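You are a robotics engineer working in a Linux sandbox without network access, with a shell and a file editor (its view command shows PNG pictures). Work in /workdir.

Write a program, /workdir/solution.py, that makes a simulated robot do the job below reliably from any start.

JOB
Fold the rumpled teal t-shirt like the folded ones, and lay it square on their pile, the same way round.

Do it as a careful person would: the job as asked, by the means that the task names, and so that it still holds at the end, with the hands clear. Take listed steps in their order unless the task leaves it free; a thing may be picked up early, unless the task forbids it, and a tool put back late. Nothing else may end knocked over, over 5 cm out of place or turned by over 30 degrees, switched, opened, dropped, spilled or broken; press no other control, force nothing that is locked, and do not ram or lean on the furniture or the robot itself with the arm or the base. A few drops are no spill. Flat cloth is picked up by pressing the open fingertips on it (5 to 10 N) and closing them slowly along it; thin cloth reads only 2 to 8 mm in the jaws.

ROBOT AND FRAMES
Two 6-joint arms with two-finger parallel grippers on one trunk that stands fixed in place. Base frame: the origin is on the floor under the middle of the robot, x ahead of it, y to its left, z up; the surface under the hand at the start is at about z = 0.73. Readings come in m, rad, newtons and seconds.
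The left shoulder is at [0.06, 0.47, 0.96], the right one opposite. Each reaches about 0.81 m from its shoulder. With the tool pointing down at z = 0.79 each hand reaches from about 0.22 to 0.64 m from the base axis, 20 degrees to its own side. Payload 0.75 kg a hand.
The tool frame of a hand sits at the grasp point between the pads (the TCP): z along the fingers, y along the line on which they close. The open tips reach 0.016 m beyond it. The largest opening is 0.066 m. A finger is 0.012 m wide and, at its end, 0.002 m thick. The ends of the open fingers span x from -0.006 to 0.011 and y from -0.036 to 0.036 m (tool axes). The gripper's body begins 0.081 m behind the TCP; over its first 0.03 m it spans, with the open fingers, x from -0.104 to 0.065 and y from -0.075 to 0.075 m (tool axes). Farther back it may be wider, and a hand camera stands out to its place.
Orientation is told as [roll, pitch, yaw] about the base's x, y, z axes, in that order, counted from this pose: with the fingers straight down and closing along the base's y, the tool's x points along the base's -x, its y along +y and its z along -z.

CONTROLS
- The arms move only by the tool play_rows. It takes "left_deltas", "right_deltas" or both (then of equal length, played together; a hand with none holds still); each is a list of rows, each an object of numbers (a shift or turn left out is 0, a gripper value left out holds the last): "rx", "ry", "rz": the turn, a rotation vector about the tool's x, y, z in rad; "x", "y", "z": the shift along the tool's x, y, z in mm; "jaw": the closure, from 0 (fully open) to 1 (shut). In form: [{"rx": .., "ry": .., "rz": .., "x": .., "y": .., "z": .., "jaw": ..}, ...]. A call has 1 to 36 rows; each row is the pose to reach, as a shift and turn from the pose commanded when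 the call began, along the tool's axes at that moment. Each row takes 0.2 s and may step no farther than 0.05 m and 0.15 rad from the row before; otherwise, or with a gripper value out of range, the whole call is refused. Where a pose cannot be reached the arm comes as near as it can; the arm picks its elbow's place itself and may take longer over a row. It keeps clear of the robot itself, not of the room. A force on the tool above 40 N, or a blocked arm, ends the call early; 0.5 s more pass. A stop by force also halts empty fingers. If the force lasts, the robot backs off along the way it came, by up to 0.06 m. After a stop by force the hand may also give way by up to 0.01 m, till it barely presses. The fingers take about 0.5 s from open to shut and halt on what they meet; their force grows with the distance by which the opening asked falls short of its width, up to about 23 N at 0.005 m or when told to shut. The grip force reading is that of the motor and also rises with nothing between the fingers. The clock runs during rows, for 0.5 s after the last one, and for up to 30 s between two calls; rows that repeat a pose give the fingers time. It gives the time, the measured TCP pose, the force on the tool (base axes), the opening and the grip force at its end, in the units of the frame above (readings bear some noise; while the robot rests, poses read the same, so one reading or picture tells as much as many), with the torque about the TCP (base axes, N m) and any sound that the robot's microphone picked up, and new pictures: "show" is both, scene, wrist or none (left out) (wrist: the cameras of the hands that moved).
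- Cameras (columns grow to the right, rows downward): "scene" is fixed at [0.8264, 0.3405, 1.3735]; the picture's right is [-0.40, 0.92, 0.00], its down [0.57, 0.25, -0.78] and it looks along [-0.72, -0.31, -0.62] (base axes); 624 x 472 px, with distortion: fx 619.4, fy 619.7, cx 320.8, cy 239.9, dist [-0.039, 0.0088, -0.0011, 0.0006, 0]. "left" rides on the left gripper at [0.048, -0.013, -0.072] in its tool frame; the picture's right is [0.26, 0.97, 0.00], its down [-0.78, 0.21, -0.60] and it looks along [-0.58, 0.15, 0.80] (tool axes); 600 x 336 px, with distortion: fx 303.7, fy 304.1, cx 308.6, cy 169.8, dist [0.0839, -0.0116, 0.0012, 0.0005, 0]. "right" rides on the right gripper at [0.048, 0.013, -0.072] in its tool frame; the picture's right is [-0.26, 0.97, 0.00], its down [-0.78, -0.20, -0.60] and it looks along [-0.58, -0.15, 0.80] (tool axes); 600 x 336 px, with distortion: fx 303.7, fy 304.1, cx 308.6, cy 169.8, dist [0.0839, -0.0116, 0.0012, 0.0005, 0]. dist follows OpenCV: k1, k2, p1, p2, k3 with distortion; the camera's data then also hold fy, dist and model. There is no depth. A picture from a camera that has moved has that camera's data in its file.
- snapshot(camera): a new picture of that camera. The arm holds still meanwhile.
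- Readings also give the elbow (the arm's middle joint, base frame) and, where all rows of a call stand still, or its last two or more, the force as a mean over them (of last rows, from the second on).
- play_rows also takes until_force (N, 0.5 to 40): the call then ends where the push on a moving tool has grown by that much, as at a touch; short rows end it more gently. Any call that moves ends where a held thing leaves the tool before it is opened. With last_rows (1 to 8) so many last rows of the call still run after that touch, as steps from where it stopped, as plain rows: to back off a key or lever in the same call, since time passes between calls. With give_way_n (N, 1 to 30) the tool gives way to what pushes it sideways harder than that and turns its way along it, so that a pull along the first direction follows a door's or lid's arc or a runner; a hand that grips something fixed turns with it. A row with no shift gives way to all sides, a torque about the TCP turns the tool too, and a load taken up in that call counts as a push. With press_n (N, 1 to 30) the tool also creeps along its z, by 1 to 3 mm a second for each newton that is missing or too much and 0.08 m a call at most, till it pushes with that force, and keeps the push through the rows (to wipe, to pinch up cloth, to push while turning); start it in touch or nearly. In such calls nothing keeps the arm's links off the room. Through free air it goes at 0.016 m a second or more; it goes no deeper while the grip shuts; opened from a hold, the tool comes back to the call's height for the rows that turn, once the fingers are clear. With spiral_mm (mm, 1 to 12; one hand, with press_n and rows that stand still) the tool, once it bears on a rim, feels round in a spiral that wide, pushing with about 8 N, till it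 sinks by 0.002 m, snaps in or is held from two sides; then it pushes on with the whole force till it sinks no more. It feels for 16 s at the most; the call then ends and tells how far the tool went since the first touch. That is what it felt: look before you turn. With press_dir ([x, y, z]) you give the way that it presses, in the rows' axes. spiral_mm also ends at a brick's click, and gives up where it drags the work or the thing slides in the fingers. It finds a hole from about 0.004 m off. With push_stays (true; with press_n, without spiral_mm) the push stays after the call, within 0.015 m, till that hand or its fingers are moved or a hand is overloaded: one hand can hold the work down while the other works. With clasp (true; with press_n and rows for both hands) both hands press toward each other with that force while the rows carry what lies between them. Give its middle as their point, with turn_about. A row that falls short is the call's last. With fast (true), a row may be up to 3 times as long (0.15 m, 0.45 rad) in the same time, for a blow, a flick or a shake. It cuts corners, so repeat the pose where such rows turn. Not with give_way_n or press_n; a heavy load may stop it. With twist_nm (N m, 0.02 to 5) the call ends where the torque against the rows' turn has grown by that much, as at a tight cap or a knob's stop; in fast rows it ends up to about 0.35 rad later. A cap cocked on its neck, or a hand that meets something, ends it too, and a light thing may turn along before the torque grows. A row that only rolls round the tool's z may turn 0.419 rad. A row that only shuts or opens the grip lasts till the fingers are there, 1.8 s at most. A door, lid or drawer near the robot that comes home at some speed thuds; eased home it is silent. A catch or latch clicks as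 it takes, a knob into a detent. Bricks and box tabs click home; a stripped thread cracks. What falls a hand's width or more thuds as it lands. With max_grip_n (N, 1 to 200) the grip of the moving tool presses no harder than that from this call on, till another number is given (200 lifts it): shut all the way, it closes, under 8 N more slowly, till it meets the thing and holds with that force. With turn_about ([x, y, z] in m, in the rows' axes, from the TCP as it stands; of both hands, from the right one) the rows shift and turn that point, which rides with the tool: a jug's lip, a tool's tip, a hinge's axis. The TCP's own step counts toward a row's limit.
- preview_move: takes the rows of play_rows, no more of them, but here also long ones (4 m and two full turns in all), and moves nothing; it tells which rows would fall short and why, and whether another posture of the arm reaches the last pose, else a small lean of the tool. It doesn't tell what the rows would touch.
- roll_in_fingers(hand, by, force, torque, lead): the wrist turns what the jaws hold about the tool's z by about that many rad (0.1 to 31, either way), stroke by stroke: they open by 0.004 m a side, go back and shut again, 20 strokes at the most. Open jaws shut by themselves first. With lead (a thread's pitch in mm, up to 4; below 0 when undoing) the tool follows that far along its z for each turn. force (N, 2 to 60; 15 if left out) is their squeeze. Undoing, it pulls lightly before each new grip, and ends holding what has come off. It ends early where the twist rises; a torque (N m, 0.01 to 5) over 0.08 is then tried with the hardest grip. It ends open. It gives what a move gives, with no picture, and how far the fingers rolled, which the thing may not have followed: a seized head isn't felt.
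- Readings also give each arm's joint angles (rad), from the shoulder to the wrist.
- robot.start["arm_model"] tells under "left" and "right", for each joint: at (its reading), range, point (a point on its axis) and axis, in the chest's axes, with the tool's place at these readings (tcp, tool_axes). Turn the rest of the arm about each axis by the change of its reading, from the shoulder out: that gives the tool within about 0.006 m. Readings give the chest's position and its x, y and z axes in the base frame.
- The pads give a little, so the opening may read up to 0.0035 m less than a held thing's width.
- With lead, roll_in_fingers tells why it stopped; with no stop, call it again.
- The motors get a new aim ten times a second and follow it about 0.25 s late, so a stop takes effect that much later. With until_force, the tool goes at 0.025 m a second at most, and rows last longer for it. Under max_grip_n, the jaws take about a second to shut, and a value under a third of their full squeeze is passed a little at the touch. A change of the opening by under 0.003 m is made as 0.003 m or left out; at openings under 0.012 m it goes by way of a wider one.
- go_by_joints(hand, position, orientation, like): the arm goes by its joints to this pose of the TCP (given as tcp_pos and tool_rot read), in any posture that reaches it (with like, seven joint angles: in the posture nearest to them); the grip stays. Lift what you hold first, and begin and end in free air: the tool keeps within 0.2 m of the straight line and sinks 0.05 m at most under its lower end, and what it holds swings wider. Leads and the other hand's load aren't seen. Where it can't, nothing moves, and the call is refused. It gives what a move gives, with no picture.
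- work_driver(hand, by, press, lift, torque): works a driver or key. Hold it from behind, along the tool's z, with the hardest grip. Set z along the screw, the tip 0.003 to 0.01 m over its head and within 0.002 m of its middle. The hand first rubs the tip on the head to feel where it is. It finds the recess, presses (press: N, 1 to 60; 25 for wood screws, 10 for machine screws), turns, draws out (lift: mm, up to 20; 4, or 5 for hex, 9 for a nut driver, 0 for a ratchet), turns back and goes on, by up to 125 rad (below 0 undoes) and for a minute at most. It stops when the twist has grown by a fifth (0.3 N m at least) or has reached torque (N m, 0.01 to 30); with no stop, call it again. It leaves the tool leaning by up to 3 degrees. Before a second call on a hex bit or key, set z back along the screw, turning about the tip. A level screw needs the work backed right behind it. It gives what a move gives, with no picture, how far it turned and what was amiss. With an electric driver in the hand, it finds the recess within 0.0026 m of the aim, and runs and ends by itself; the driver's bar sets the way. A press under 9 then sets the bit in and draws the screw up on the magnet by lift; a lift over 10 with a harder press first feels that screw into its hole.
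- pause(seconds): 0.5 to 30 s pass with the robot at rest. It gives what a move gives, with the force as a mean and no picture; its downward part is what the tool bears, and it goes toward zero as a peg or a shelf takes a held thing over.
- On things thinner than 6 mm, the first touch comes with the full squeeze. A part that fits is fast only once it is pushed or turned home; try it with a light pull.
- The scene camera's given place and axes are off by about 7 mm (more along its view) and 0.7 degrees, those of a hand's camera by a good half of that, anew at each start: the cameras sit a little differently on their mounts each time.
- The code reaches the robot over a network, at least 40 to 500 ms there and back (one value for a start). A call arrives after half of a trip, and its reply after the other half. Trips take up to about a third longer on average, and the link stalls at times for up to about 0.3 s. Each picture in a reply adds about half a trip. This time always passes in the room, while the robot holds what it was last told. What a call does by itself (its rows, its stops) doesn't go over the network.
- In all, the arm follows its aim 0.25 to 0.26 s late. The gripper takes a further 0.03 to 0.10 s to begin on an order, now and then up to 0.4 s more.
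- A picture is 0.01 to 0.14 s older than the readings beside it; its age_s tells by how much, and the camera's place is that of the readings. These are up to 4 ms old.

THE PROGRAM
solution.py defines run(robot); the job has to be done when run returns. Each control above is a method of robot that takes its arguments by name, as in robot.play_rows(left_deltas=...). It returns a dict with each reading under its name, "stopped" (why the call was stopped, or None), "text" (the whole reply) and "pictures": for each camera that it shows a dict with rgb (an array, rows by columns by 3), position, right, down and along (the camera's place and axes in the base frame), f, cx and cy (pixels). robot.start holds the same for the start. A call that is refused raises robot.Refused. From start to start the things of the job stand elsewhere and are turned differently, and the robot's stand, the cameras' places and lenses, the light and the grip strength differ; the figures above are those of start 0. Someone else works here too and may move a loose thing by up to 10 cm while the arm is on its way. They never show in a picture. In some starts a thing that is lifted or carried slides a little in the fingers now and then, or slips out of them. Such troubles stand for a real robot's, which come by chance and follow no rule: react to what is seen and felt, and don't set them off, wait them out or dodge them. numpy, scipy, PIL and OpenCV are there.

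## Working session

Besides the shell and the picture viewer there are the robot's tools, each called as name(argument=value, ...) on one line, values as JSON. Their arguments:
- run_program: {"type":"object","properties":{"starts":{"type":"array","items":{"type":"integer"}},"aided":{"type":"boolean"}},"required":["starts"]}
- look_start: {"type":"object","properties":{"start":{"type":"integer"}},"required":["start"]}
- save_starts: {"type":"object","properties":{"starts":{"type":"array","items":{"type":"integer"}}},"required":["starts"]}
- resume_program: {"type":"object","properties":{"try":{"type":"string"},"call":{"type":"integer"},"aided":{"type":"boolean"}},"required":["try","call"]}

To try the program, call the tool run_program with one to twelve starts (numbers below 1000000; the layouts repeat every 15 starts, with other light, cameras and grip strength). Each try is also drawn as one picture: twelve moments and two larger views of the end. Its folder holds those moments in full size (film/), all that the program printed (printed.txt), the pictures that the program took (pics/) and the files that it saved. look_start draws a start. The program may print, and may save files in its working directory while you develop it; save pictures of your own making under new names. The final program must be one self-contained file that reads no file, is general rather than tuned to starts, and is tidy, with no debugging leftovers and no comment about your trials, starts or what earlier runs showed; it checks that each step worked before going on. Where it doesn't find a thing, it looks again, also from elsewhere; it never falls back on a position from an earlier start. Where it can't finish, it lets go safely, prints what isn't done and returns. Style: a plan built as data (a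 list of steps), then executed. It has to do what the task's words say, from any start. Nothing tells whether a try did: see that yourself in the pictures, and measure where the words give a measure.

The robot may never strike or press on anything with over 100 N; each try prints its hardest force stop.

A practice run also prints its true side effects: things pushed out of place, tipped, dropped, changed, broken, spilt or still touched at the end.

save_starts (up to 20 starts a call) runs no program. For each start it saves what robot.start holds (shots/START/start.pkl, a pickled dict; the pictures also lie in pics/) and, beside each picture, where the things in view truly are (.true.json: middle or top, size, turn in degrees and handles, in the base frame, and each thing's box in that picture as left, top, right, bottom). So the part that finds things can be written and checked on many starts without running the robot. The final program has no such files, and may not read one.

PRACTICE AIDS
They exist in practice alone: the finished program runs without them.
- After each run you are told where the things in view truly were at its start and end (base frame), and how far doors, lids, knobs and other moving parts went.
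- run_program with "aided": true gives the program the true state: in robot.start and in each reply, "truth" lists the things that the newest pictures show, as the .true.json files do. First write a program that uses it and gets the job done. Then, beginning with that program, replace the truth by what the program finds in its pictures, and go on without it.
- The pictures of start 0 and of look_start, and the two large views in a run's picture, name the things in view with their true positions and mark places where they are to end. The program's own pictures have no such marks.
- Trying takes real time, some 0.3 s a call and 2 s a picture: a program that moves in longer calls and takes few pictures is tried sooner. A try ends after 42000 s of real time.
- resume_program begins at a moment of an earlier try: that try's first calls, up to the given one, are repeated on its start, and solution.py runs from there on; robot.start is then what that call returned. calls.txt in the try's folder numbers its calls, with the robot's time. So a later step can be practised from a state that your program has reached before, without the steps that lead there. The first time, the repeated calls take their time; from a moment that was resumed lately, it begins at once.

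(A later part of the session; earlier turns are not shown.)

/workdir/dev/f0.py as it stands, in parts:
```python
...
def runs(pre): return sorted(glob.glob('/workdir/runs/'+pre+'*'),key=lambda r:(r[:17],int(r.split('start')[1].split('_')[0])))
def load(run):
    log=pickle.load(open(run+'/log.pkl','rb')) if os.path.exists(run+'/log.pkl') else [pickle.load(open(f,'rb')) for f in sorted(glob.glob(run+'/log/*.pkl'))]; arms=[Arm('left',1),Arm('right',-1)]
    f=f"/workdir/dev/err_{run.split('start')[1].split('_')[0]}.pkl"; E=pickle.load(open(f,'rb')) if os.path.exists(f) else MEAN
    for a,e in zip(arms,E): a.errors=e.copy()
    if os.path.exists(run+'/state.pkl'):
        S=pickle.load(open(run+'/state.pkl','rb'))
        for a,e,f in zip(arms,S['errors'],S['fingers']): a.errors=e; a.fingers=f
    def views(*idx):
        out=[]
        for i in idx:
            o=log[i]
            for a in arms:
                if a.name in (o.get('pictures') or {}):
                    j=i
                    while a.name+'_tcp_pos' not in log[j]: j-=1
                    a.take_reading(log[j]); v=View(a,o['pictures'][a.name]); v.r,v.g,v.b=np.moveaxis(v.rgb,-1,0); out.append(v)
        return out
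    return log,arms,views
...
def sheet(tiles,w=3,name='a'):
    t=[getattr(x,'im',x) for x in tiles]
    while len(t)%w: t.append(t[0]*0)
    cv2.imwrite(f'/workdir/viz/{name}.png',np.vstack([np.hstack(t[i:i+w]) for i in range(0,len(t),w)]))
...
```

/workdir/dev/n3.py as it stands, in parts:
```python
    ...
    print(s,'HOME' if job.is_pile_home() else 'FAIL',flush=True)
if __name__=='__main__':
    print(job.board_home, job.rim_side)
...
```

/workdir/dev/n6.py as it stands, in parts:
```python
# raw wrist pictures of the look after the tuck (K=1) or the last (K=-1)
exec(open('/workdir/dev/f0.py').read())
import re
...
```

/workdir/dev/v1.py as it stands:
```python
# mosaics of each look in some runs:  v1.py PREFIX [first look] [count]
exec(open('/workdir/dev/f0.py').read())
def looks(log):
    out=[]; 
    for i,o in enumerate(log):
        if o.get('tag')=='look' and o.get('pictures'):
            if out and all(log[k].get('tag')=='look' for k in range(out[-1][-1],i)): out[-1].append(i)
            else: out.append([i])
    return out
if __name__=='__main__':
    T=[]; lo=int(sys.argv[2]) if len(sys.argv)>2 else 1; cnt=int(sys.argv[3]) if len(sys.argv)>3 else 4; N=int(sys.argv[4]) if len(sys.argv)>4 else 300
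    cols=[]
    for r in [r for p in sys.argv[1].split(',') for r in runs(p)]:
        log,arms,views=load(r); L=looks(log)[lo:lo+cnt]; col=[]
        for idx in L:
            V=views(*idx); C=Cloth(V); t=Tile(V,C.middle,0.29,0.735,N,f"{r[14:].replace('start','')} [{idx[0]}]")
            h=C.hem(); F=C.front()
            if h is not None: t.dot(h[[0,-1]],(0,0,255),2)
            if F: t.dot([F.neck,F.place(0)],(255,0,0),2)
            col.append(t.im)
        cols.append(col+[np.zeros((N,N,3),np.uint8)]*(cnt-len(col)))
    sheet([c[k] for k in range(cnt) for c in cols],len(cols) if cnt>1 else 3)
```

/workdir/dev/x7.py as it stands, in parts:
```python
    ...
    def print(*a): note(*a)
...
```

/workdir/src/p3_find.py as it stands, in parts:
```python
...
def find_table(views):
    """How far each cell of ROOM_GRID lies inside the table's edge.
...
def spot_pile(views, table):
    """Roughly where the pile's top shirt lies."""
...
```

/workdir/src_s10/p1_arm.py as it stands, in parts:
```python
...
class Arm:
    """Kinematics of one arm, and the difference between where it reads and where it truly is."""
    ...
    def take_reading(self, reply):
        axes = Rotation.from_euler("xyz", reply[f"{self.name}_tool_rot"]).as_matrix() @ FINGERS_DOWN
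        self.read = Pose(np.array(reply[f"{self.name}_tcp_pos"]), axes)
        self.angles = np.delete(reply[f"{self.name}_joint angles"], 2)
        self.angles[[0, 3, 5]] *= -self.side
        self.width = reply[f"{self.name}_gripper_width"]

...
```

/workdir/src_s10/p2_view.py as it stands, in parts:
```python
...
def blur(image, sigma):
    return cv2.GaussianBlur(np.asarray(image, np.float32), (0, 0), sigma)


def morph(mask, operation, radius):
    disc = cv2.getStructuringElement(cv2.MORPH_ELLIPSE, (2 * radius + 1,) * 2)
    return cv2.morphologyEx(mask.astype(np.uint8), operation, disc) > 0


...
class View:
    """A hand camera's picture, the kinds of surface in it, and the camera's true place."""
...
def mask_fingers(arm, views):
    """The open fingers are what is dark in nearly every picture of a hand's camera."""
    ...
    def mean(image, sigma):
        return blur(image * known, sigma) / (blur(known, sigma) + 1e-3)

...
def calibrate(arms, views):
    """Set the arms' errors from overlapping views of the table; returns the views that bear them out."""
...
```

View /workdir/runs/041_start199/film.png

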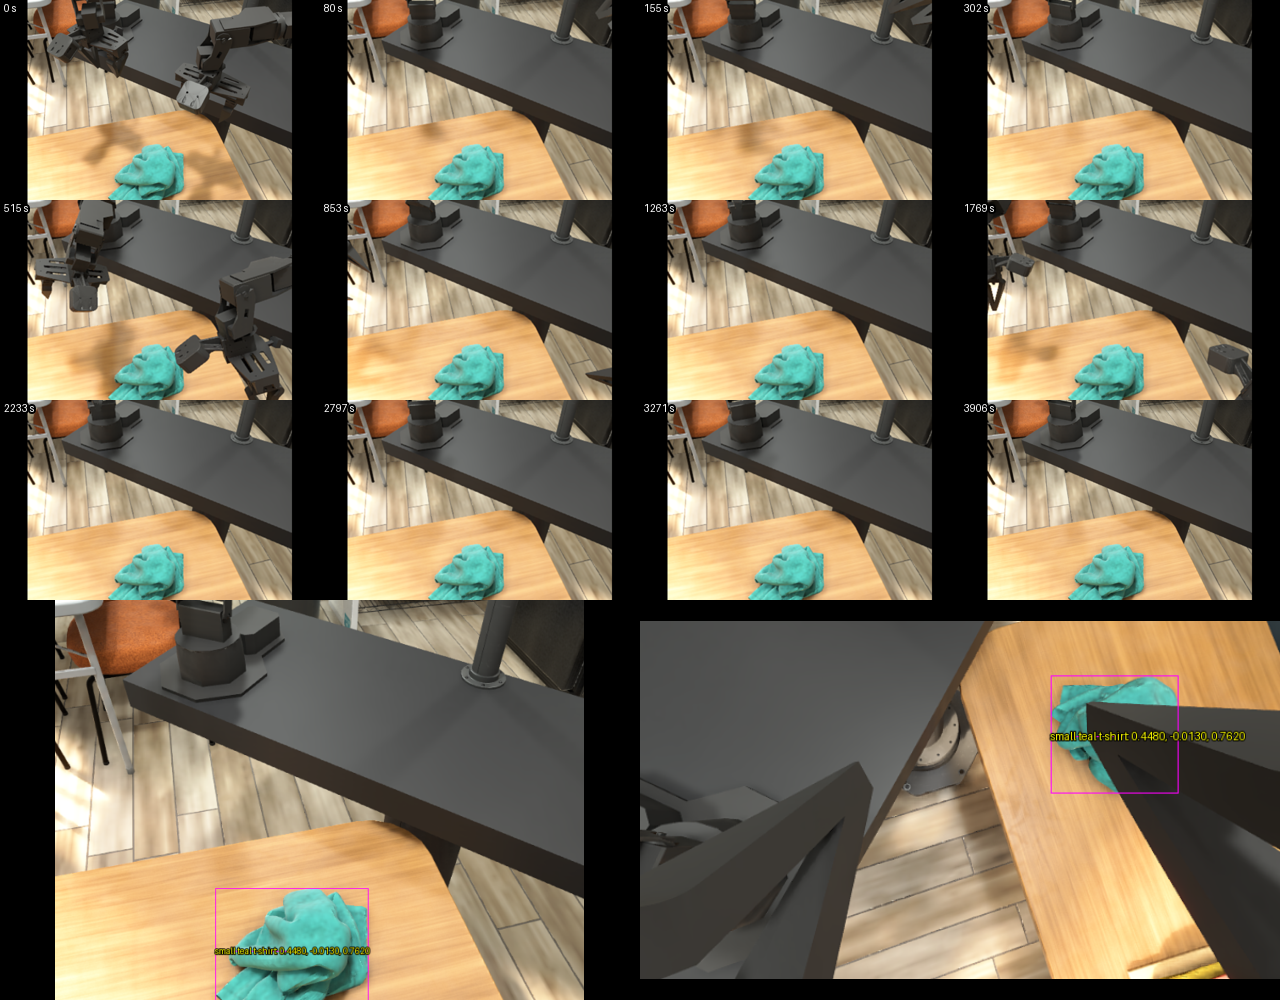

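```bash
cd /workdir; ls runs/041_start199/log | wc -l; cat > dev/n7.py <<'E'
exec(open('/workdir/dev/f0.py').read())
r=runs(sys.argv[1])[0]; log=[pickle.load(open(f,'rb')) for f in sorted(glob.glob(r+'/log/*.pkl'))[:int(sys.argv[2])]]; arms=[Arm('left',1),Arm('right',-1)]; V=[]
for o in log[1:]:
    for a in arms:
        if o['tag']=='survey' and a.name in (o.get('pictures') or {}): a.take_reading(o); V.append(View(a,o['pictures'][a.name]))
for a in arms: mask_fingers(a,V)
if __name__=='__main__':
    ok=calibrate(arms,V); print(len(V),len(ok),arms[0].errors,arms[1].errors,sep='\n')
    t=find_table(V); print('table',t is not None and (t>0).sum()*16e-6, t is not None and spot_pile(V,t))
    T=[]
    for v in V[:24]:
        im=np.ascontiguousarray(v.rgb[...,::-1]); 
        for m,c in ((v.wood&~v.hidden,(255,0,0)),(v.orange&~v.hidden,(0,0,255))): cv2.drawContours(im,cv2.findContours(morph(m,cv2.MORPH_OPEN,1).astype(np.uint8),cv2.RETR_LIST,cv2.CHAIN_APPROX_NONE)[0],-1,c,2)
        cv2.putText(im,str(v in ok),(5,30),0,1,(0,255,0),2); T.append(cv2.resize(im,(400,224),interpolation=cv2.INTER_AREA))
    sheet(T,4)
E
python dev/n7.py 041_start199 15
```

```text
786
28
25
[-0.006  0.014 -0.011  0.025 -0.006  0.004 -0.005  0.002  0.002 -0.002  0.003 -0.008 -0.001  0.002 -0.006 -0.     0.001]
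[-0.02   0.006 -0.002  0.076  0.01   0.054  0.005 -0.002  0.004 -0.002 -0.006 -0.002 -0.002  0.003 -0.003 -0.003  0.002]
table 0.38179199999999996 None
```

View /workdir/viz/a.png

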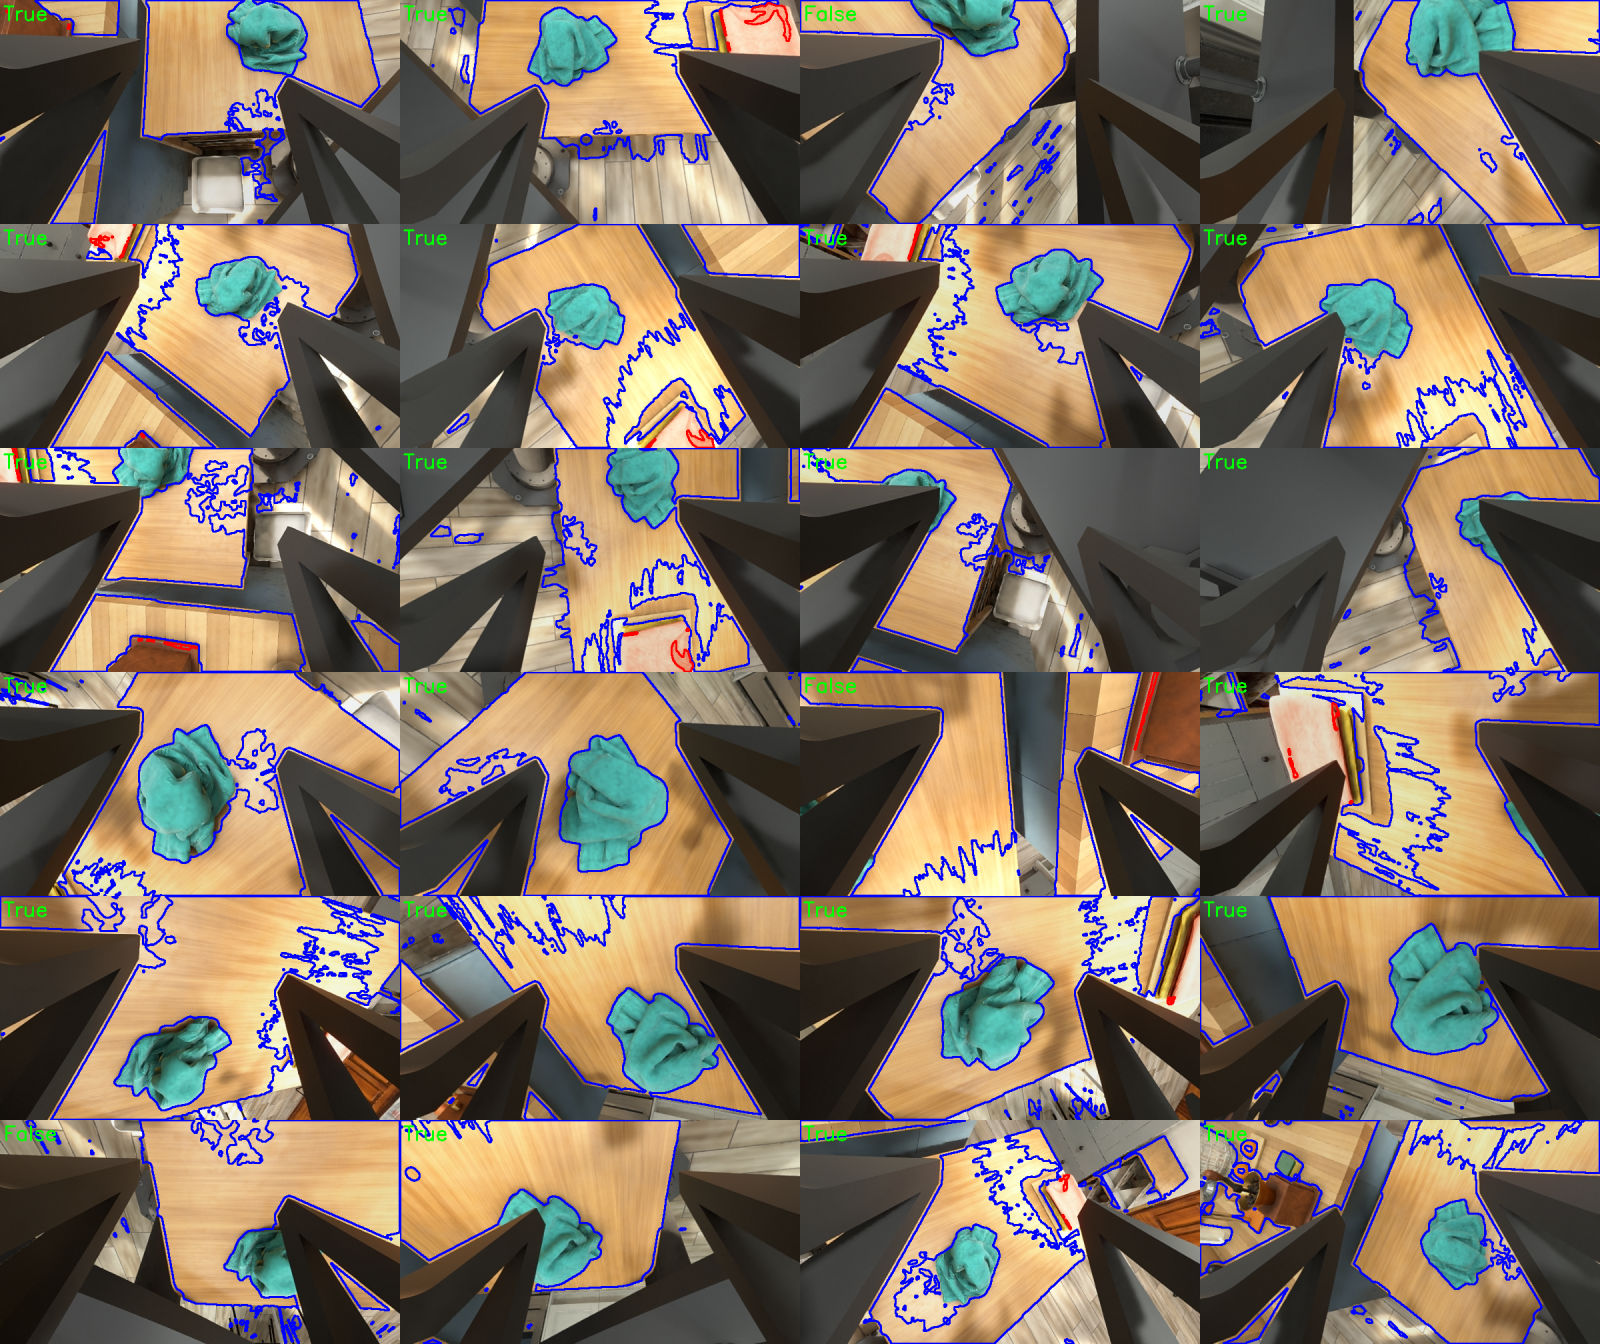

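```bash
cd /workdir; ls shots | wc -l; ls shots | tr '\n' ' '; cat > /tmp/c.py <<'E'
__name__='x'; import sys; sys.argv=['','041_start199','15']
exec(open('/workdir/dev/n7.py').read())
import matplotlib; matplotlib.use('Agg'); import matplotlib.pyplot as plt
fig,ax=plt.subplots(2,3,figsize=(16,9))
for k,i in enumerate((15,9)):
    v=V[i]; ax[k,0].imshow(v.rgb); p=blur(v.rgb,0.8)[~v.hidden][::7]
    ax[k,1].scatter(p[:,1],p[:,0],c=np.clip(p/255,0,1)*0.8,s=2); ax[k,1].set_xlabel('G'); ax[k,1].set_ylabel('R'); ax[k,2].scatter(p[:,1],p[:,2],c=np.clip(p/255,0,1)*0.8,s=2); ax[k,2].set_ylabel('B')
plt.tight_layout(); plt.savefig('/workdir/viz/a.png')
E
python /tmp/c.py
```

```text
15
0 1 10 11 12 13 14 2 3 4 5 6 7 8 9 Traceback (most recent call last):
  File "/tmp/c.py", line 3, in <module>
    import matplotlib; matplotlib.use('Agg'); import matplotlib.pyplot as plt
    ^^^^^^^^^^^^^^^^^
ModuleNotFoundError: No module named 'matplotlib'
```

save_starts(starts=[1000,1001,1002,1003,1004,1005,1006,1007,1008,1009,1010,1011,1012,1013,1014,1015,1016,1017,1018,1019])

```text
shots/1000: start.pkl, pics/000_scene.true.json, pics/000_right.true.json, pics/000_left.true.json
shots/1001: start.pkl, pics/000_scene.true.json, pics/000_right.true.json, pics/000_left.true.json
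shots/1002: start.pkl, pics/000_scene.true.json, pics/000_right.true.json, pics/000_left.true.json
shots/1003: start.pkl, pics/000_scene.true.json, pics/000_right.true.json, pics/000_left.true.json
shots/1004: start.pkl, pics/000_scene.true.json, pics/000_right.true.json, pics/000_left.true.json
shots/1005: start.pkl, pics/000_scene.true.json, pics/000_right.true.json, pics/000_left.true.json
shots/1006: start.pkl, pics/000_scene.true.json, pics/000_right.true.json, pics/000_left.true.json
shots/1007: start.pkl, pics/000_scene.true.json, pics/000_right.true.json, pics/000_left.true.json
shots/1008: start.pkl, pics/000_scene.true.json, pics/000_right.true.json, pics/000_left.true.json
shots/1009: start.pkl, pics/000_scene.true.json, pics/000_right.true.json, pics/000_left.true.json
shots/1010: start.pkl, pics/000_scene.true.json, pics/000_right.true.json, pics/000_left.true.json
shots/1011: start.pkl, pics/000_scene.true.json, pics/000_right.true.json, pics/000_left.true.json
shots/1012: start.pkl, pics/000_scene.true.json, pics/000_right.true.json, pics/000_left.true.json
shots/1013: start.pkl, pics/000_scene.true.json, pics/000_right.true.json, pics/000_left.true.json
shots/1014: start.pkl, pics/000_scene.true.json, pics/000_right.true.json, pics/000_left.true.json
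shots/1015: start.pkl, pics/000_scene.true.json, pics/000_right.true.json, pics/000_left.true.json
shots/1016: start.pkl, pics/000_scene.true.json, pics/000_right.true.json, pics/000_left.true.json
shots/1017: start.pkl, pics/000_scene.true.json, pics/000_right.true.json, pics/000_left.true.json
shots/1018: start.pkl, pics/000_scene.true.json, pics/000_right.true.json, pics/000_left.true.json
shots/1019: start.pkl, pics/000_scene.true.json, pics/000_right.true.json, pics/000_left.true.json
```

save_starts(starts=[1020,1021,1022,1023,1024,1025,1026,1027,1028,1029,1030,1031,1032,1033,1034,1035,1036,1037,1038,1039])

```text
shots/1020: start.pkl, pics/000_scene.true.json, pics/000_right.true.json, pics/000_left.true.json
shots/1021: start.pkl, pics/000_scene.true.json, pics/000_right.true.json, pics/000_left.true.json
shots/1022: start.pkl, pics/000_scene.true.json, pics/000_right.true.json, pics/000_left.true.json
shots/1023: start.pkl, pics/000_scene.true.json, pics/000_right.true.json, pics/000_left.true.json
shots/1024: start.pkl, pics/000_scene.true.json, pics/000_right.true.json, pics/000_left.true.json
shots/1025: start.pkl, pics/000_scene.true.json, pics/000_right.true.json, pics/000_left.true.json
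shots/1026: start.pkl, pics/000_scene.true.json, pics/000_right.true.json, pics/000_left.true.json
shots/1027: start.pkl, pics/000_scene.true.json, pics/000_right.true.json, pics/000_left.true.json
shots/1028: start.pkl, pics/000_scene.true.json, pics/000_right.true.json, pics/000_left.true.json
shots/1029: start.pkl, pics/000_scene.true.json, pics/000_right.true.json, pics/000_left.true.json
shots/1030: start.pkl, pics/000_scene.true.json, pics/000_right.true.json, pics/000_left.true.json
shots/1031: start.pkl, pics/000_scene.true.json, pics/000_right.true.json, pics/000_left.true.json
shots/1032: start.pkl, pics/000_scene.true.json, pics/000_right.true.json, pics/000_left.true.json
shots/1033: start.pkl, pics/000_scene.true.json, pics/000_right.true.json, pics/000_left.true.json
shots/1034: start.pkl, pics/000_scene.true.json, pics/000_right.true.json, pics/000_left.true.json
shots/1035: start.pkl, pics/000_scene.true.json, pics/000_right.true.json, pics/000_left.true.json
shots/1036: start.pkl, pics/000_scene.true.json, pics/000_right.true.json, pics/000_left.true.json
shots/1037: start.pkl, pics/000_scene.true.json, pics/000_right.true.json, pics/000_left.true.json
shots/1038: start.pkl, pics/000_scene.true.json, pics/000_right.true.json, pics/000_left.true.json
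shots/1039: start.pkl, pics/000_scene.true.json, pics/000_right.true.json, pics/000_left.true.json
```

save_starts(starts=[1040,1041,1042,1043,1044,1045,1046,1047,1048,1049,1050,1051,1052,1053,1054,1055,1056,1057,1058,1059])

```text
shots/1040: start.pkl, pics/000_scene.true.json, pics/000_right.true.json, pics/000_left.true.json
shots/1041: start.pkl, pics/000_scene.true.json, pics/000_right.true.json, pics/000_left.true.json
shots/1042: start.pkl, pics/000_scene.true.json, pics/000_right.true.json, pics/000_left.true.json
shots/1043: start.pkl, pics/000_scene.true.json, pics/000_right.true.json, pics/000_left.true.json
shots/1044: start.pkl, pics/000_scene.true.json, pics/000_right.true.json, pics/000_left.true.json
shots/1045: start.pkl, pics/000_scene.true.json, pics/000_right.true.json, pics/000_left.true.json
shots/1046: start.pkl, pics/000_scene.true.json, pics/000_right.true.json, pics/000_left.true.json
shots/1047: start.pkl, pics/000_scene.true.json, pics/000_right.true.json, pics/000_left.true.json
shots/1048: start.pkl, pics/000_scene.true.json, pics/000_right.true.json, pics/000_left.true.json
shots/1049: start.pkl, pics/000_scene.true.json, pics/000_right.true.json, pics/000_left.true.json
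shots/1050: start.pkl, pics/000_scene.true.json, pics/000_right.true.json, pics/000_left.true.json
shots/1051: start.pkl, pics/000_scene.true.json, pics/000_right.true.json, pics/000_left.true.json
shots/1052: start.pkl, pics/000_scene.true.json, pics/000_right.true.json, pics/000_left.true.json
shots/1053: start.pkl, pics/000_scene.true.json, pics/000_right.true.json, pics/000_left.true.json
shots/1054: start.pkl, pics/000_scene.true.json, pics/000_right.true.json, pics/000_left.true.json
shots/1055: start.pkl, pics/000_scene.true.json, pics/000_right.true.json, pics/000_left.true.json
shots/1056: start.pkl, pics/000_scene.true.json, pics/000_right.true.json, pics/000_left.true.json
shots/1057: start.pkl, pics/000_scene.true.json, pics/000_right.true.json, pics/000_left.true.json
shots/1058: start.pkl, pics/000_scene.true.json, pics/000_right.true.json, pics/000_left.true.json
shots/1059: start.pkl, pics/000_scene.true.json, pics/000_right.true.json, pics/000_left.true.json
```

save_starts(starts=[1060,1061,1062,1063,1064,1065,1066,1067,1068,1069,1070,1071,1072,1073,1074,1075,1076,1077,1078,1079])

```text
shots/1060: start.pkl, pics/000_scene.true.json, pics/000_right.true.json, pics/000_left.true.json
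shots/1061: start.pkl, pics/000_scene.true.json, pics/000_right.true.json, pics/000_left.true.json
shots/1062: start.pkl, pics/000_scene.true.json, pics/000_right.true.json, pics/000_left.true.json
shots/1063: start.pkl, pics/000_scene.true.json, pics/000_right.true.json, pics/000_left.true.json
shots/1064: start.pkl, pics/000_scene.true.json, pics/000_right.true.json, pics/000_left.true.json
shots/1065: start.pkl, pics/000_scene.true.json, pics/000_right.true.json, pics/000_left.true.json
shots/1066: start.pkl, pics/000_scene.true.json, pics/000_right.true.json, pics/000_left.true.json
shots/1067: start.pkl, pics/000_scene.true.json, pics/000_right.true.json, pics/000_left.true.json
shots/1068: start.pkl, pics/000_scene.true.json, pics/000_right.true.json, pics/000_left.true.json
shots/1069: start.pkl, pics/000_scene.true.json, pics/000_right.true.json, pics/000_left.true.json
shots/1070: start.pkl, pics/000_scene.true.json, pics/000_right.true.json, pics/000_left.true.json
shots/1071: start.pkl, pics/000_scene.true.json, pics/000_right.true.json, pics/000_left.true.json
shots/1072: start.pkl, pics/000_scene.true.json, pics/000_right.true.json, pics/000_left.true.json
shots/1073: start.pkl, pics/000_scene.true.json, pics/000_right.true.json, pics/000_left.true.json
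shots/1074: start.pkl, pics/000_scene.true.json, pics/000_right.true.json, pics/000_left.true.json
shots/1075: start.pkl, pics/000_scene.true.json, pics/000_right.true.json, pics/000_left.true.json
shots/1076: start.pkl, pics/000_scene.true.json, pics/000_right.true.json, pics/000_left.true.json
shots/1077: start.pkl, pics/000_scene.true.json, pics/000_right.true.json, pics/000_left.true.json
shots/1078: start.pkl, pics/000_scene.true.json, pics/000_right.true.json, pics/000_left.true.json
shots/1079: start.pkl, pics/000_scene.true.json, pics/000_right.true.json, pics/000_left.true.json
```

save_starts(starts=[1080,1081,1082,1083,1084,1085,1086,1087,1088,1089,1090,1091,1092,1093,1094,1095,1096,1097,1098,1099])

```text
shots/1080: start.pkl, pics/000_scene.true.json, pics/000_right.true.json, pics/000_left.true.json
shots/1081: start.pkl, pics/000_scene.true.json, pics/000_right.true.json, pics/000_left.true.json
shots/1082: start.pkl, pics/000_scene.true.json, pics/000_right.true.json, pics/000_left.true.json
shots/1083: start.pkl, pics/000_scene.true.json, pics/000_right.true.json, pics/000_left.true.json
shots/1084: start.pkl, pics/000_scene.true.json, pics/000_right.true.json, pics/000_left.true.json
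shots/1085: start.pkl, pics/000_scene.true.json, pics/000_right.true.json, pics/000_left.true.json
shots/1086: start.pkl, pics/000_scene.true.json, pics/000_right.true.json, pics/000_left.true.json
shots/1087: start.pkl, pics/000_scene.true.json, pics/000_right.true.json, pics/000_left.true.json
shots/1088: start.pkl, pics/000_scene.true.json, pics/000_right.true.json, pics/000_left.true.json
shots/1089: start.pkl, pics/000_scene.true.json, pics/000_right.true.json, pics/000_left.true.json
shots/1090: start.pkl, pics/000_scene.true.json, pics/000_right.true.json, pics/000_left.true.json
shots/1091: start.pkl, pics/000_scene.true.json, pics/000_right.true.json, pics/000_left.true.json
shots/1092: start.pkl, pics/000_scene.true.json, pics/000_right.true.json, pics/000_left.true.json
shots/1093: start.pkl, pics/000_scene.true.json, pics/000_right.true.json, pics/000_left.true.json
shots/1094: start.pkl, pics/000_scene.true.json, pics/000_right.true.json, pics/000_left.true.json
shots/1095: start.pkl, pics/000_scene.true.json, pics/000_right.true.json, pics/000_left.true.json
shots/1096: start.pkl, pics/000_scene.true.json, pics/000_right.true.json, pics/000_left.true.json
shots/1097: start.pkl, pics/000_scene.true.json, pics/000_right.true.json, pics/000_left.true.json
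shots/1098: start.pkl, pics/000_scene.true.json, pics/000_right.true.json, pics/000_left.true.json
shots/1099: start.pkl, pics/000_scene.true.json, pics/000_right.true.json, pics/000_left.true.json
```

```bash
cd /workdir; python - <<'E'
import pickle,cv2,numpy as np
T=[]
for s in range(1000,1100):
    P=pickle.load(open(f'/workdir/shots/{s}/start.pkl','rb'))['pictures']
    im=cv2.resize(np.ascontiguousarray(P['scene']['rgb'][100:,:,::-1]),(180,108),interpolation=cv2.INTER_AREA); w=cv2.resize(np.ascontiguousarray(P['right']['rgb'][:180,100:500,::-1]),(180,64),interpolation=cv2.INTER_AREA)
    im=np.vstack([im,w]); cv2.putText(im,str(s),(2,14),0,0.5,(0,255,0),2); T.append(im)
cv2.imwrite('/workdir/viz/a.png',np.vstack([np.hstack(T[i:i+10]) for i in range(0,100,10)]))
E
```

```text
(no output)
```

View /workdir/viz/a.png

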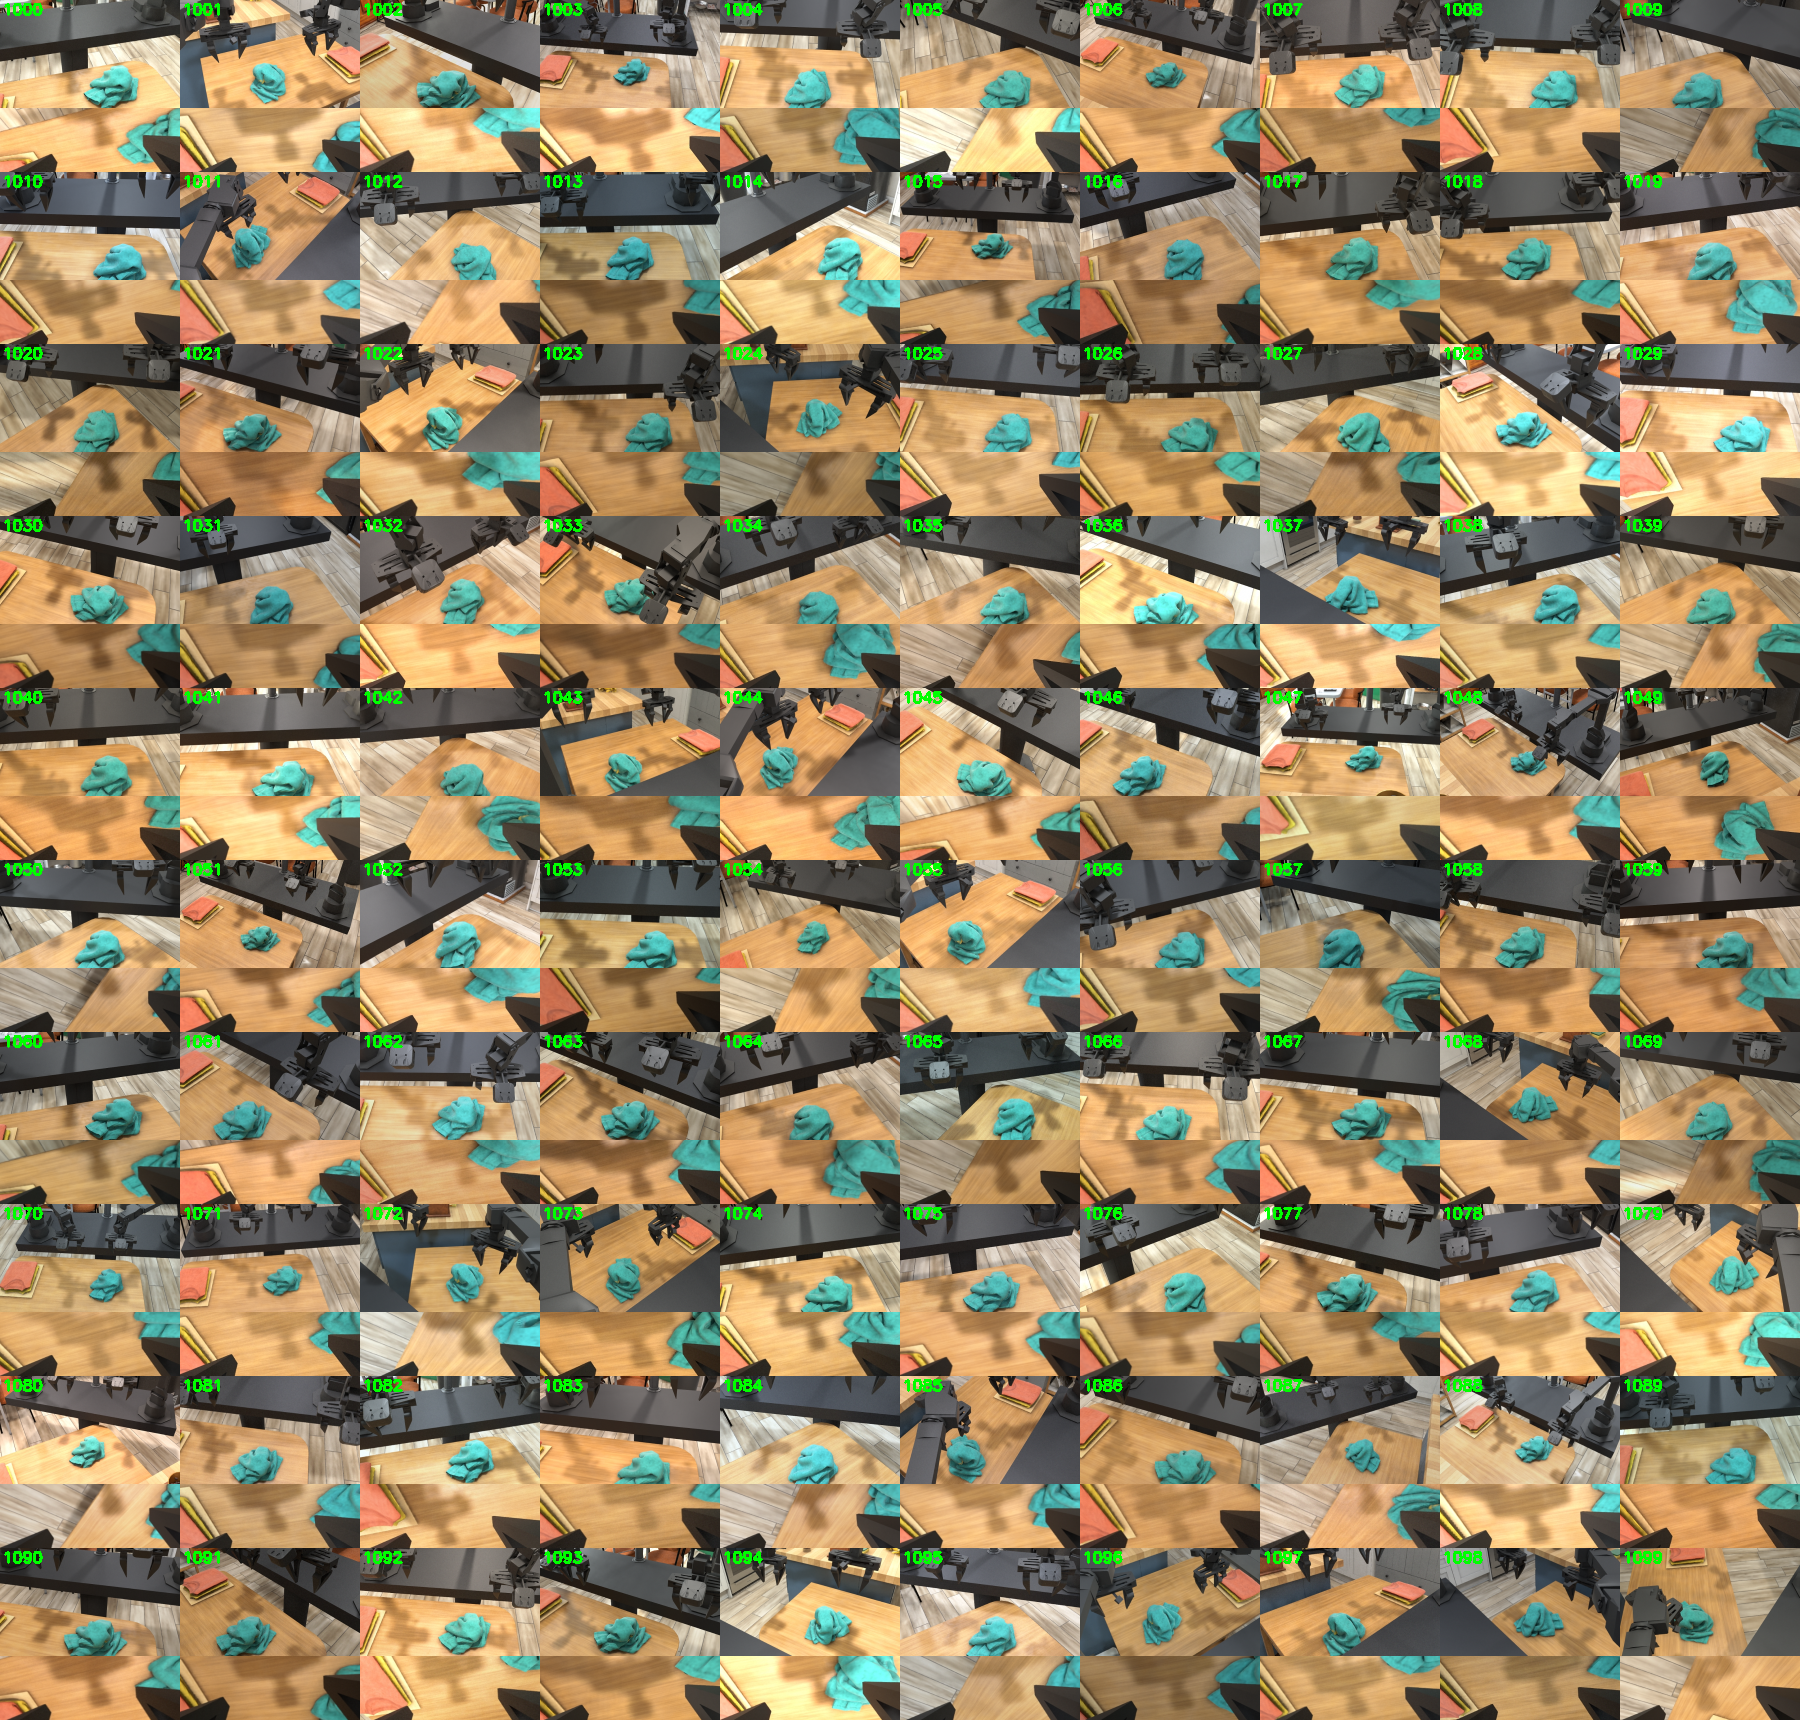

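```bash
cd /workdir; cat > /tmp/c.py <<'E'
import pickle,cv2,numpy as np,glob
def scat(ims):
    p=np.concatenate([cv2.GaussianBlur(np.float32(i),(0,0),0.8).reshape(-1,3)[::3] for i in ims]); out=[]
    for k in (0,2):
        c=np.full((256*3//2+8,256*3//2+8,3),40,np.uint8)
        for g in range(0,256,32): c[int((255-g)*1.5),:]=90; c[:,int(g*1.5)]=90
        c[((255-p[:,k])*1.5).astype(int),(p[:,1]*1.5).astype(int)]=p[:,::-1]; out.append(c)
    return np.hstack([cv2.resize(np.vstack(ims)[...,::-1],(392,392),interpolation=cv2.INTER_AREA)]+out)
T=[]
L=[pickle.load(open(f'/workdir/runs/041_start199/log/{k:04d}.pkl','rb')) for k in range(1,15)]; R=[o['pictures']['right']['rgb'] for o in L if 'right' in (o.get('pictures') or {})]
T.append(scat([R[7],R[4]]))
for s in (1029,1094,1047):
    P=pickle.load(open(f'/workdir/shots/{s}/start.pkl','rb'))['pictures']; T.append(scat([P['right']['rgb'],P['left']['rgb']]))
cv2.imwrite('/workdir/viz/a.png',np.vstack(T))
E
python /tmp/c.py
```

```text
(no output)
```

View /workdir/viz/a.png

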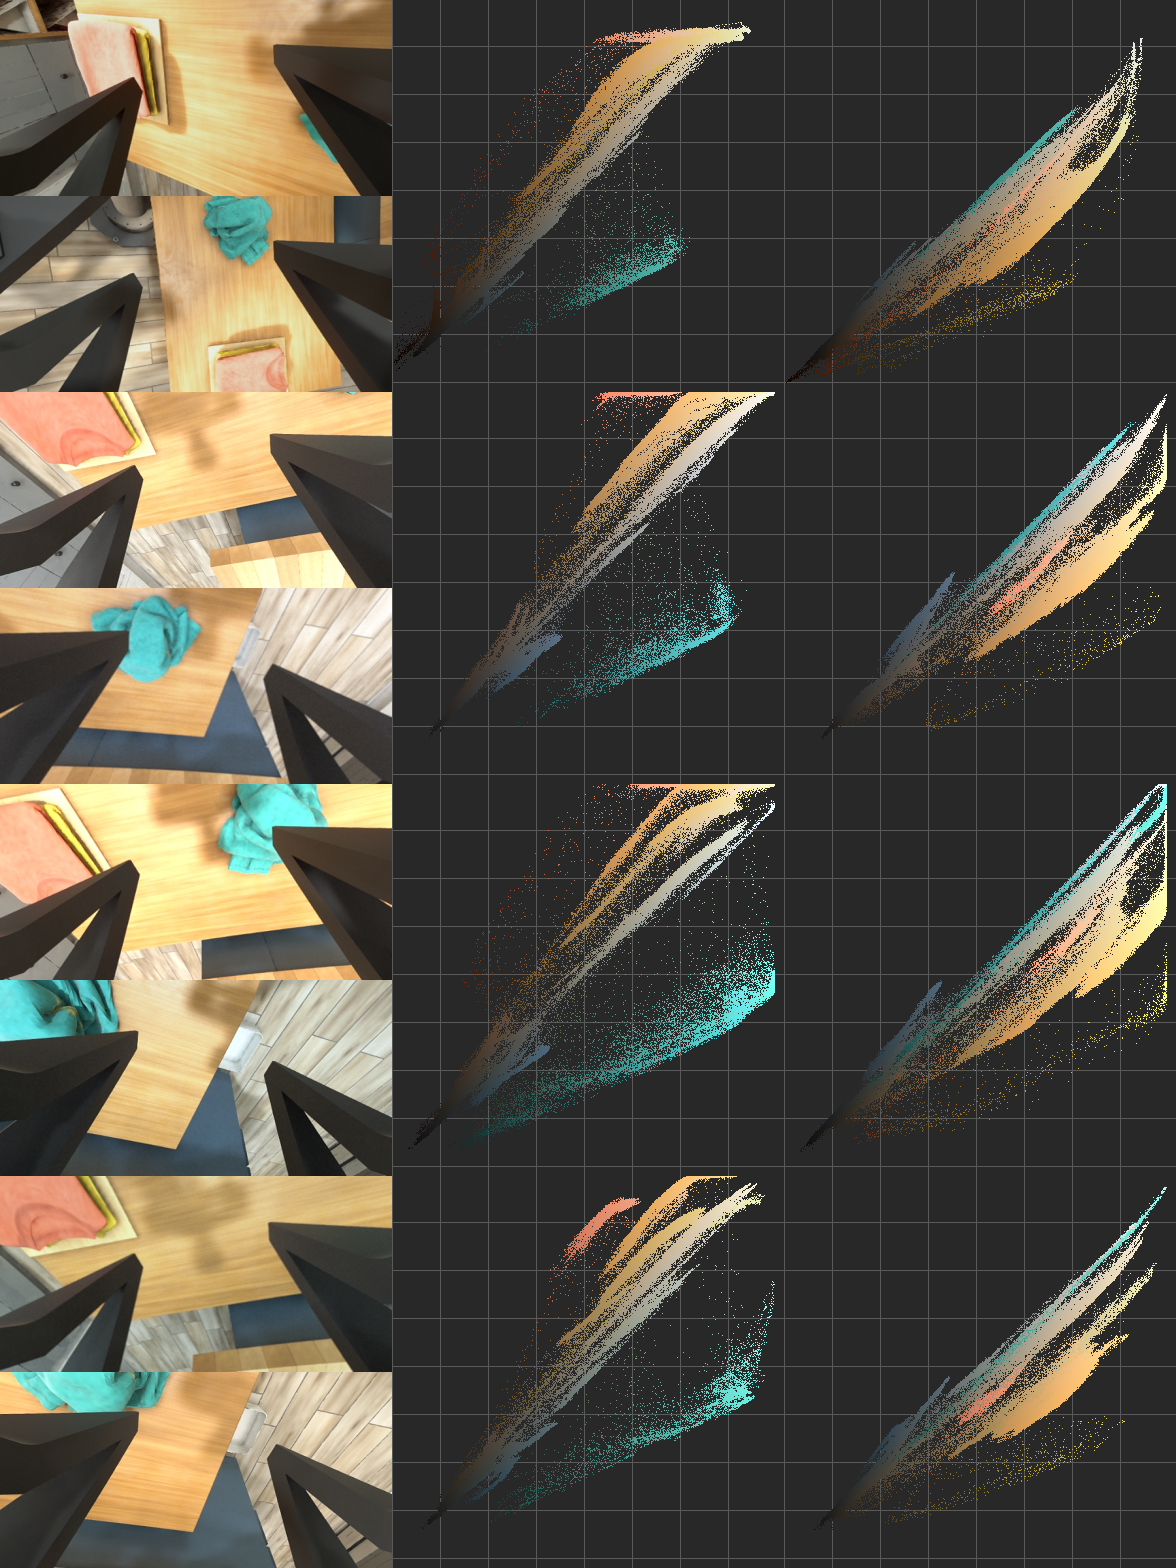

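```bash
cd /workdir; cat > /tmp/c.py <<'E'
import pickle,cv2,numpy as np,glob
R=[]
for s in range(1000,1100):
    P=pickle.load(open(f'/workdir/shots/{s}/start.pkl','rb'))['pictures']
    for n in ('left','right'):
        r,g,b=np.moveaxis(cv2.GaussianBlur(np.float32(P[n]['rgb']),(0,0),0.8)+4,-1,0); w=(np.log(b/g)<-0.28)&(np.log(b/g)>-0.7)&(g>90)&(r>=g*0.97); t=(np.log(r/g)<-0.3)&(g>90)&(b<g*1.15)
        ceil=np.percentile(r,99.7)
        R.append((np.percentile(g[w],70),s,n[0],ceil,np.percentile(g,99.7),np.median(np.log(b/g)[w]),np.median(np.log(r/g)[w]),(r[w]>0.965*ceil).mean(),np.percentile(g[t],70) if t.sum()>500 else 0,np.percentile(np.log(r/g)[t],70) if t.sum()>500 else 0))
R.sort()
for x in R[:5]+R[10:170:16]+R[172:]: print('G %.0f %d %s ceilR %.0f ceilG %.0f blu %.2f red %.2f clipped %.2f tealG %.0f tealred %.2f'%x)
print(np.percentile([x[5] for x in R],[0,2,50,98,100]), sorted(round(x[3]) for x in R if x[7]>0.3))
E
python /tmp/c.py; cat dev/m4.py
```

```text
G 122 1096 r ceilR 185 ceilG 168 blu -0.42 red 0.23 clipped 0.00 tealG 143 tealred -0.84
G 132 1024 r ceilR 189 ceilG 170 blu -0.48 red 0.26 clipped 0.03 tealG 148 tealred -0.79
G 133 1091 l ceilR 193 ceilG 163 blu -0.48 red 0.31 clipped 0.10 tealG 147 tealred -0.67
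G 133 1016 r ceilR 210 ceilG 172 blu -0.45 red 0.29 clipped 0.04 tealG 140 tealred -0.72
G 135 1013 l ceilR 186 ceilG 177 blu -0.44 red 0.25 clipped 0.13 tealG 136 tealred -0.64
G 139 1030 r ceilR 216 ceilG 175 blu -0.48 red 0.30 clipped 0.05 tealG 148 tealred -0.75
G 153 1035 r ceilR 237 ceilG 196 blu -0.46 red 0.31 clipped 0.01 tealG 164 tealred -0.69
G 159 1024 l ceilR 246 ceilG 201 blu -0.48 red 0.29 clipped 0.05 tealG 183 tealred -0.65
G 163 1073 l ceilR 232 ceilG 207 blu -0.48 red 0.28 clipped 0.12 tealG 182 tealred -0.64
G 167 1074 l ceilR 246 ceilG 225 blu -0.52 red 0.30 clipped 0.07 tealG 185 tealred -0.67
G 172 1090 r ceilR 253 ceilG 210 blu -0.50 red 0.32 clipped 0.10 tealG 175 tealred -0.71
G 178 1006 r ceilR 259 ceilG 231 blu -0.47 red 0.29 clipped 0.11 tealG 177 tealred -0.75
G 182 1072 l ceilR 259 ceilG 229 blu -0.44 red 0.25 clipped 0.05 tealG 197 tealred -0.65
G 185 1045 l ceilR 248 ceilG 217 blu -0.48 red 0.27 clipped 0.26 tealG 203 tealred -0.64
G 194 1010 l ceilR 259 ceilG 243 blu -0.41 red 0.24 clipped 0.26 tealG 215 tealred -0.69
G 200 1081 l ceilR 259 ceilG 249 blu -0.38 red 0.23 clipped 0.36 tealG 184 tealred -0.50
G 201 1097 l ceilR 259 ceilG 251 blu -0.45 red 0.24 clipped 0.44 tealG 220 tealred -0.66
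G 201 1001 r ceilR 259 ceilG 250 blu -0.39 red 0.22 clipped 0.24 tealG 218 tealred -0.75
G 202 1078 r ceilR 259 ceilG 247 blu -0.44 red 0.24 clipped 0.37 tealG 212 tealred -0.79
G 204 1055 l ceilR 259 ceilG 246 blu -0.43 red 0.24 clipped 0.43 tealG 227 tealred -0.70
G 204 1072 r ceilR 259 ceilG 245 blu -0.40 red 0.21 clipped 0.33 tealG 226 tealred -0.79
G 205 1032 r ceilR 259 ceilG 252 blu -0.47 red 0.28 clipped 0.68 tealG 222 tealred -0.68
G 206 1087 l ceilR 259 ceilG 251 blu -0.44 red 0.27 clipped 0.76 tealG 207 tealred -0.53
G 207 1014 r ceilR 259 ceilG 252 blu -0.42 red 0.20 clipped 0.26 tealG 223 tealred -0.78
G 209 1000 r ceilR 259 ceilG 258 blu -0.47 red 0.24 clipped 0.77 tealG 220 tealred -0.64
G 210 1088 r ceilR 259 ceilG 259 blu -0.42 red 0.23 clipped 0.52 tealG 226 tealred -0.76
G 211 1037 r ceilR 259 ceilG 258 blu -0.38 red 0.24 clipped 0.52 tealG 228 tealred -0.75
G 211 1094 l ceilR 248 ceilG 256 blu -0.39 red 0.17 clipped 0.41 tealG 223 tealred -0.74
G 211 1003 r ceilR 259 ceilG 259 blu -0.43 red 0.26 clipped 0.60 tealG 248 tealred -0.74
G 214 1022 l ceilR 259 ceilG 258 blu -0.48 red 0.23 clipped 0.67 tealG 251 tealred -0.54
G 214 1002 l ceilR 259 ceilG 254 blu -0.42 red 0.23 clipped 0.67 tealG 241 tealred -0.64
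G 215 1041 r ceilR 259 ceilG 252 blu -0.44 red 0.23 clipped 0.73 tealG 228 tealred -0.65
G 217 1002 r ceilR 259 ceilG 257 blu -0.40 red 0.22 clipped 0.64 tealG 244 tealred -0.67
G 219 1084 l ceilR 259 ceilG 259 blu -0.35 red 0.20 clipped 0.63 tealG 248 tealred -0.64
G 219 1079 r ceilR 259 ceilG 258 blu -0.45 red 0.21 clipped 0.63 tealG 235 tealred -0.67
G 222 1080 l ceilR 259 ceilG 259 blu -0.40 red 0.21 clipped 0.70 tealG 242 tealred -0.63
G 222 1029 r ceilR 259 ceilG 259 blu -0.39 red 0.19 clipped 0.68 tealG 0 tealred 0.00
G 225 1028 r ceilR 259 ceilG 259 blu -0.39 red 0.19 clipped 0.60 tealG 242 tealred -0.77
G 230 1028 l ceilR 259 ceilG 259 blu -0.37 red 0.16 clipped 0.71 tealG 231 tealred -0.49
G 231 1003 l ceilR 259 ceilG 259 blu -0.34 red 0.15 clipped 0.69 tealG 0 tealred 0.00
G 233 1005 r ceilR 259 ceilG 259 blu -0.44 red 0.14 clipped 0.83 tealG 239 tealred -0.75
G 245 1094 r ceilR 259 ceilG 259 blu -0.42 red 0.11 clipped 0.80 tealG 252 tealred -0.67
G 253 1088 l ceilR 259 ceilG 259 blu -0.37 red 0.05 clipped 0.89 tealG 242 tealred -0.52
[-0.54457253 -0.53177093 -0.45784332 -0.3712579  -0.34017101] [230, 234, 241, 248, 259, 259, 259, 259, 259, 259, 259, 259, 259, 259, 259, 259, 259, 259, 259, 259, 259, 259, 259, 259, 259, 259, 259, 259, 259, 259, 259, 259, 259, 259, 259, 259, 259, 259, 259, 259, 259, 259]
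# all looks: emblem, front, half, hem with the present code
exec(open('/workdir/dev/v1.py').read().split("if __name__")[0])
import re
for r in [r for p in sys.argv[1].split(',') for r in runs(p)]:
    log,arms,views=load(r); out=[]; L={idx[-1]:idx for idx in looks(log)}; n=0
    for l in open(r+'/notes.txt'):
        m=re.match(r'\s+\[(\d+)\] \d+min(.*)',l)
        if not m or int(m[1]) not in L: continue
        i=int(m[1]); V=views(*L[i]); n+=1
        if n>12: break
        if len(V)<=4: C=Cloth(V[-3:],0.798); out.append(f'{i}:P'+('e' if C.emblem else '!')+('' if C.whole else ' part')); continue
        C=Cloth(V); s=f'{i}:'+('e' if C.emblem else '')
        if C.area>0.1: F=C.front(SHIRT_LENGTH); s+='F' if F else ('-f!' if 'flat' in m[2] else '')
        elif C.area>0.055: F=Cloth(V,0.74).front(0.225); s+='H' if F else ('-h!' if 'half' in m[2] else '')
        out.append(s)
    print(r[14:],*out,flush=True)
```

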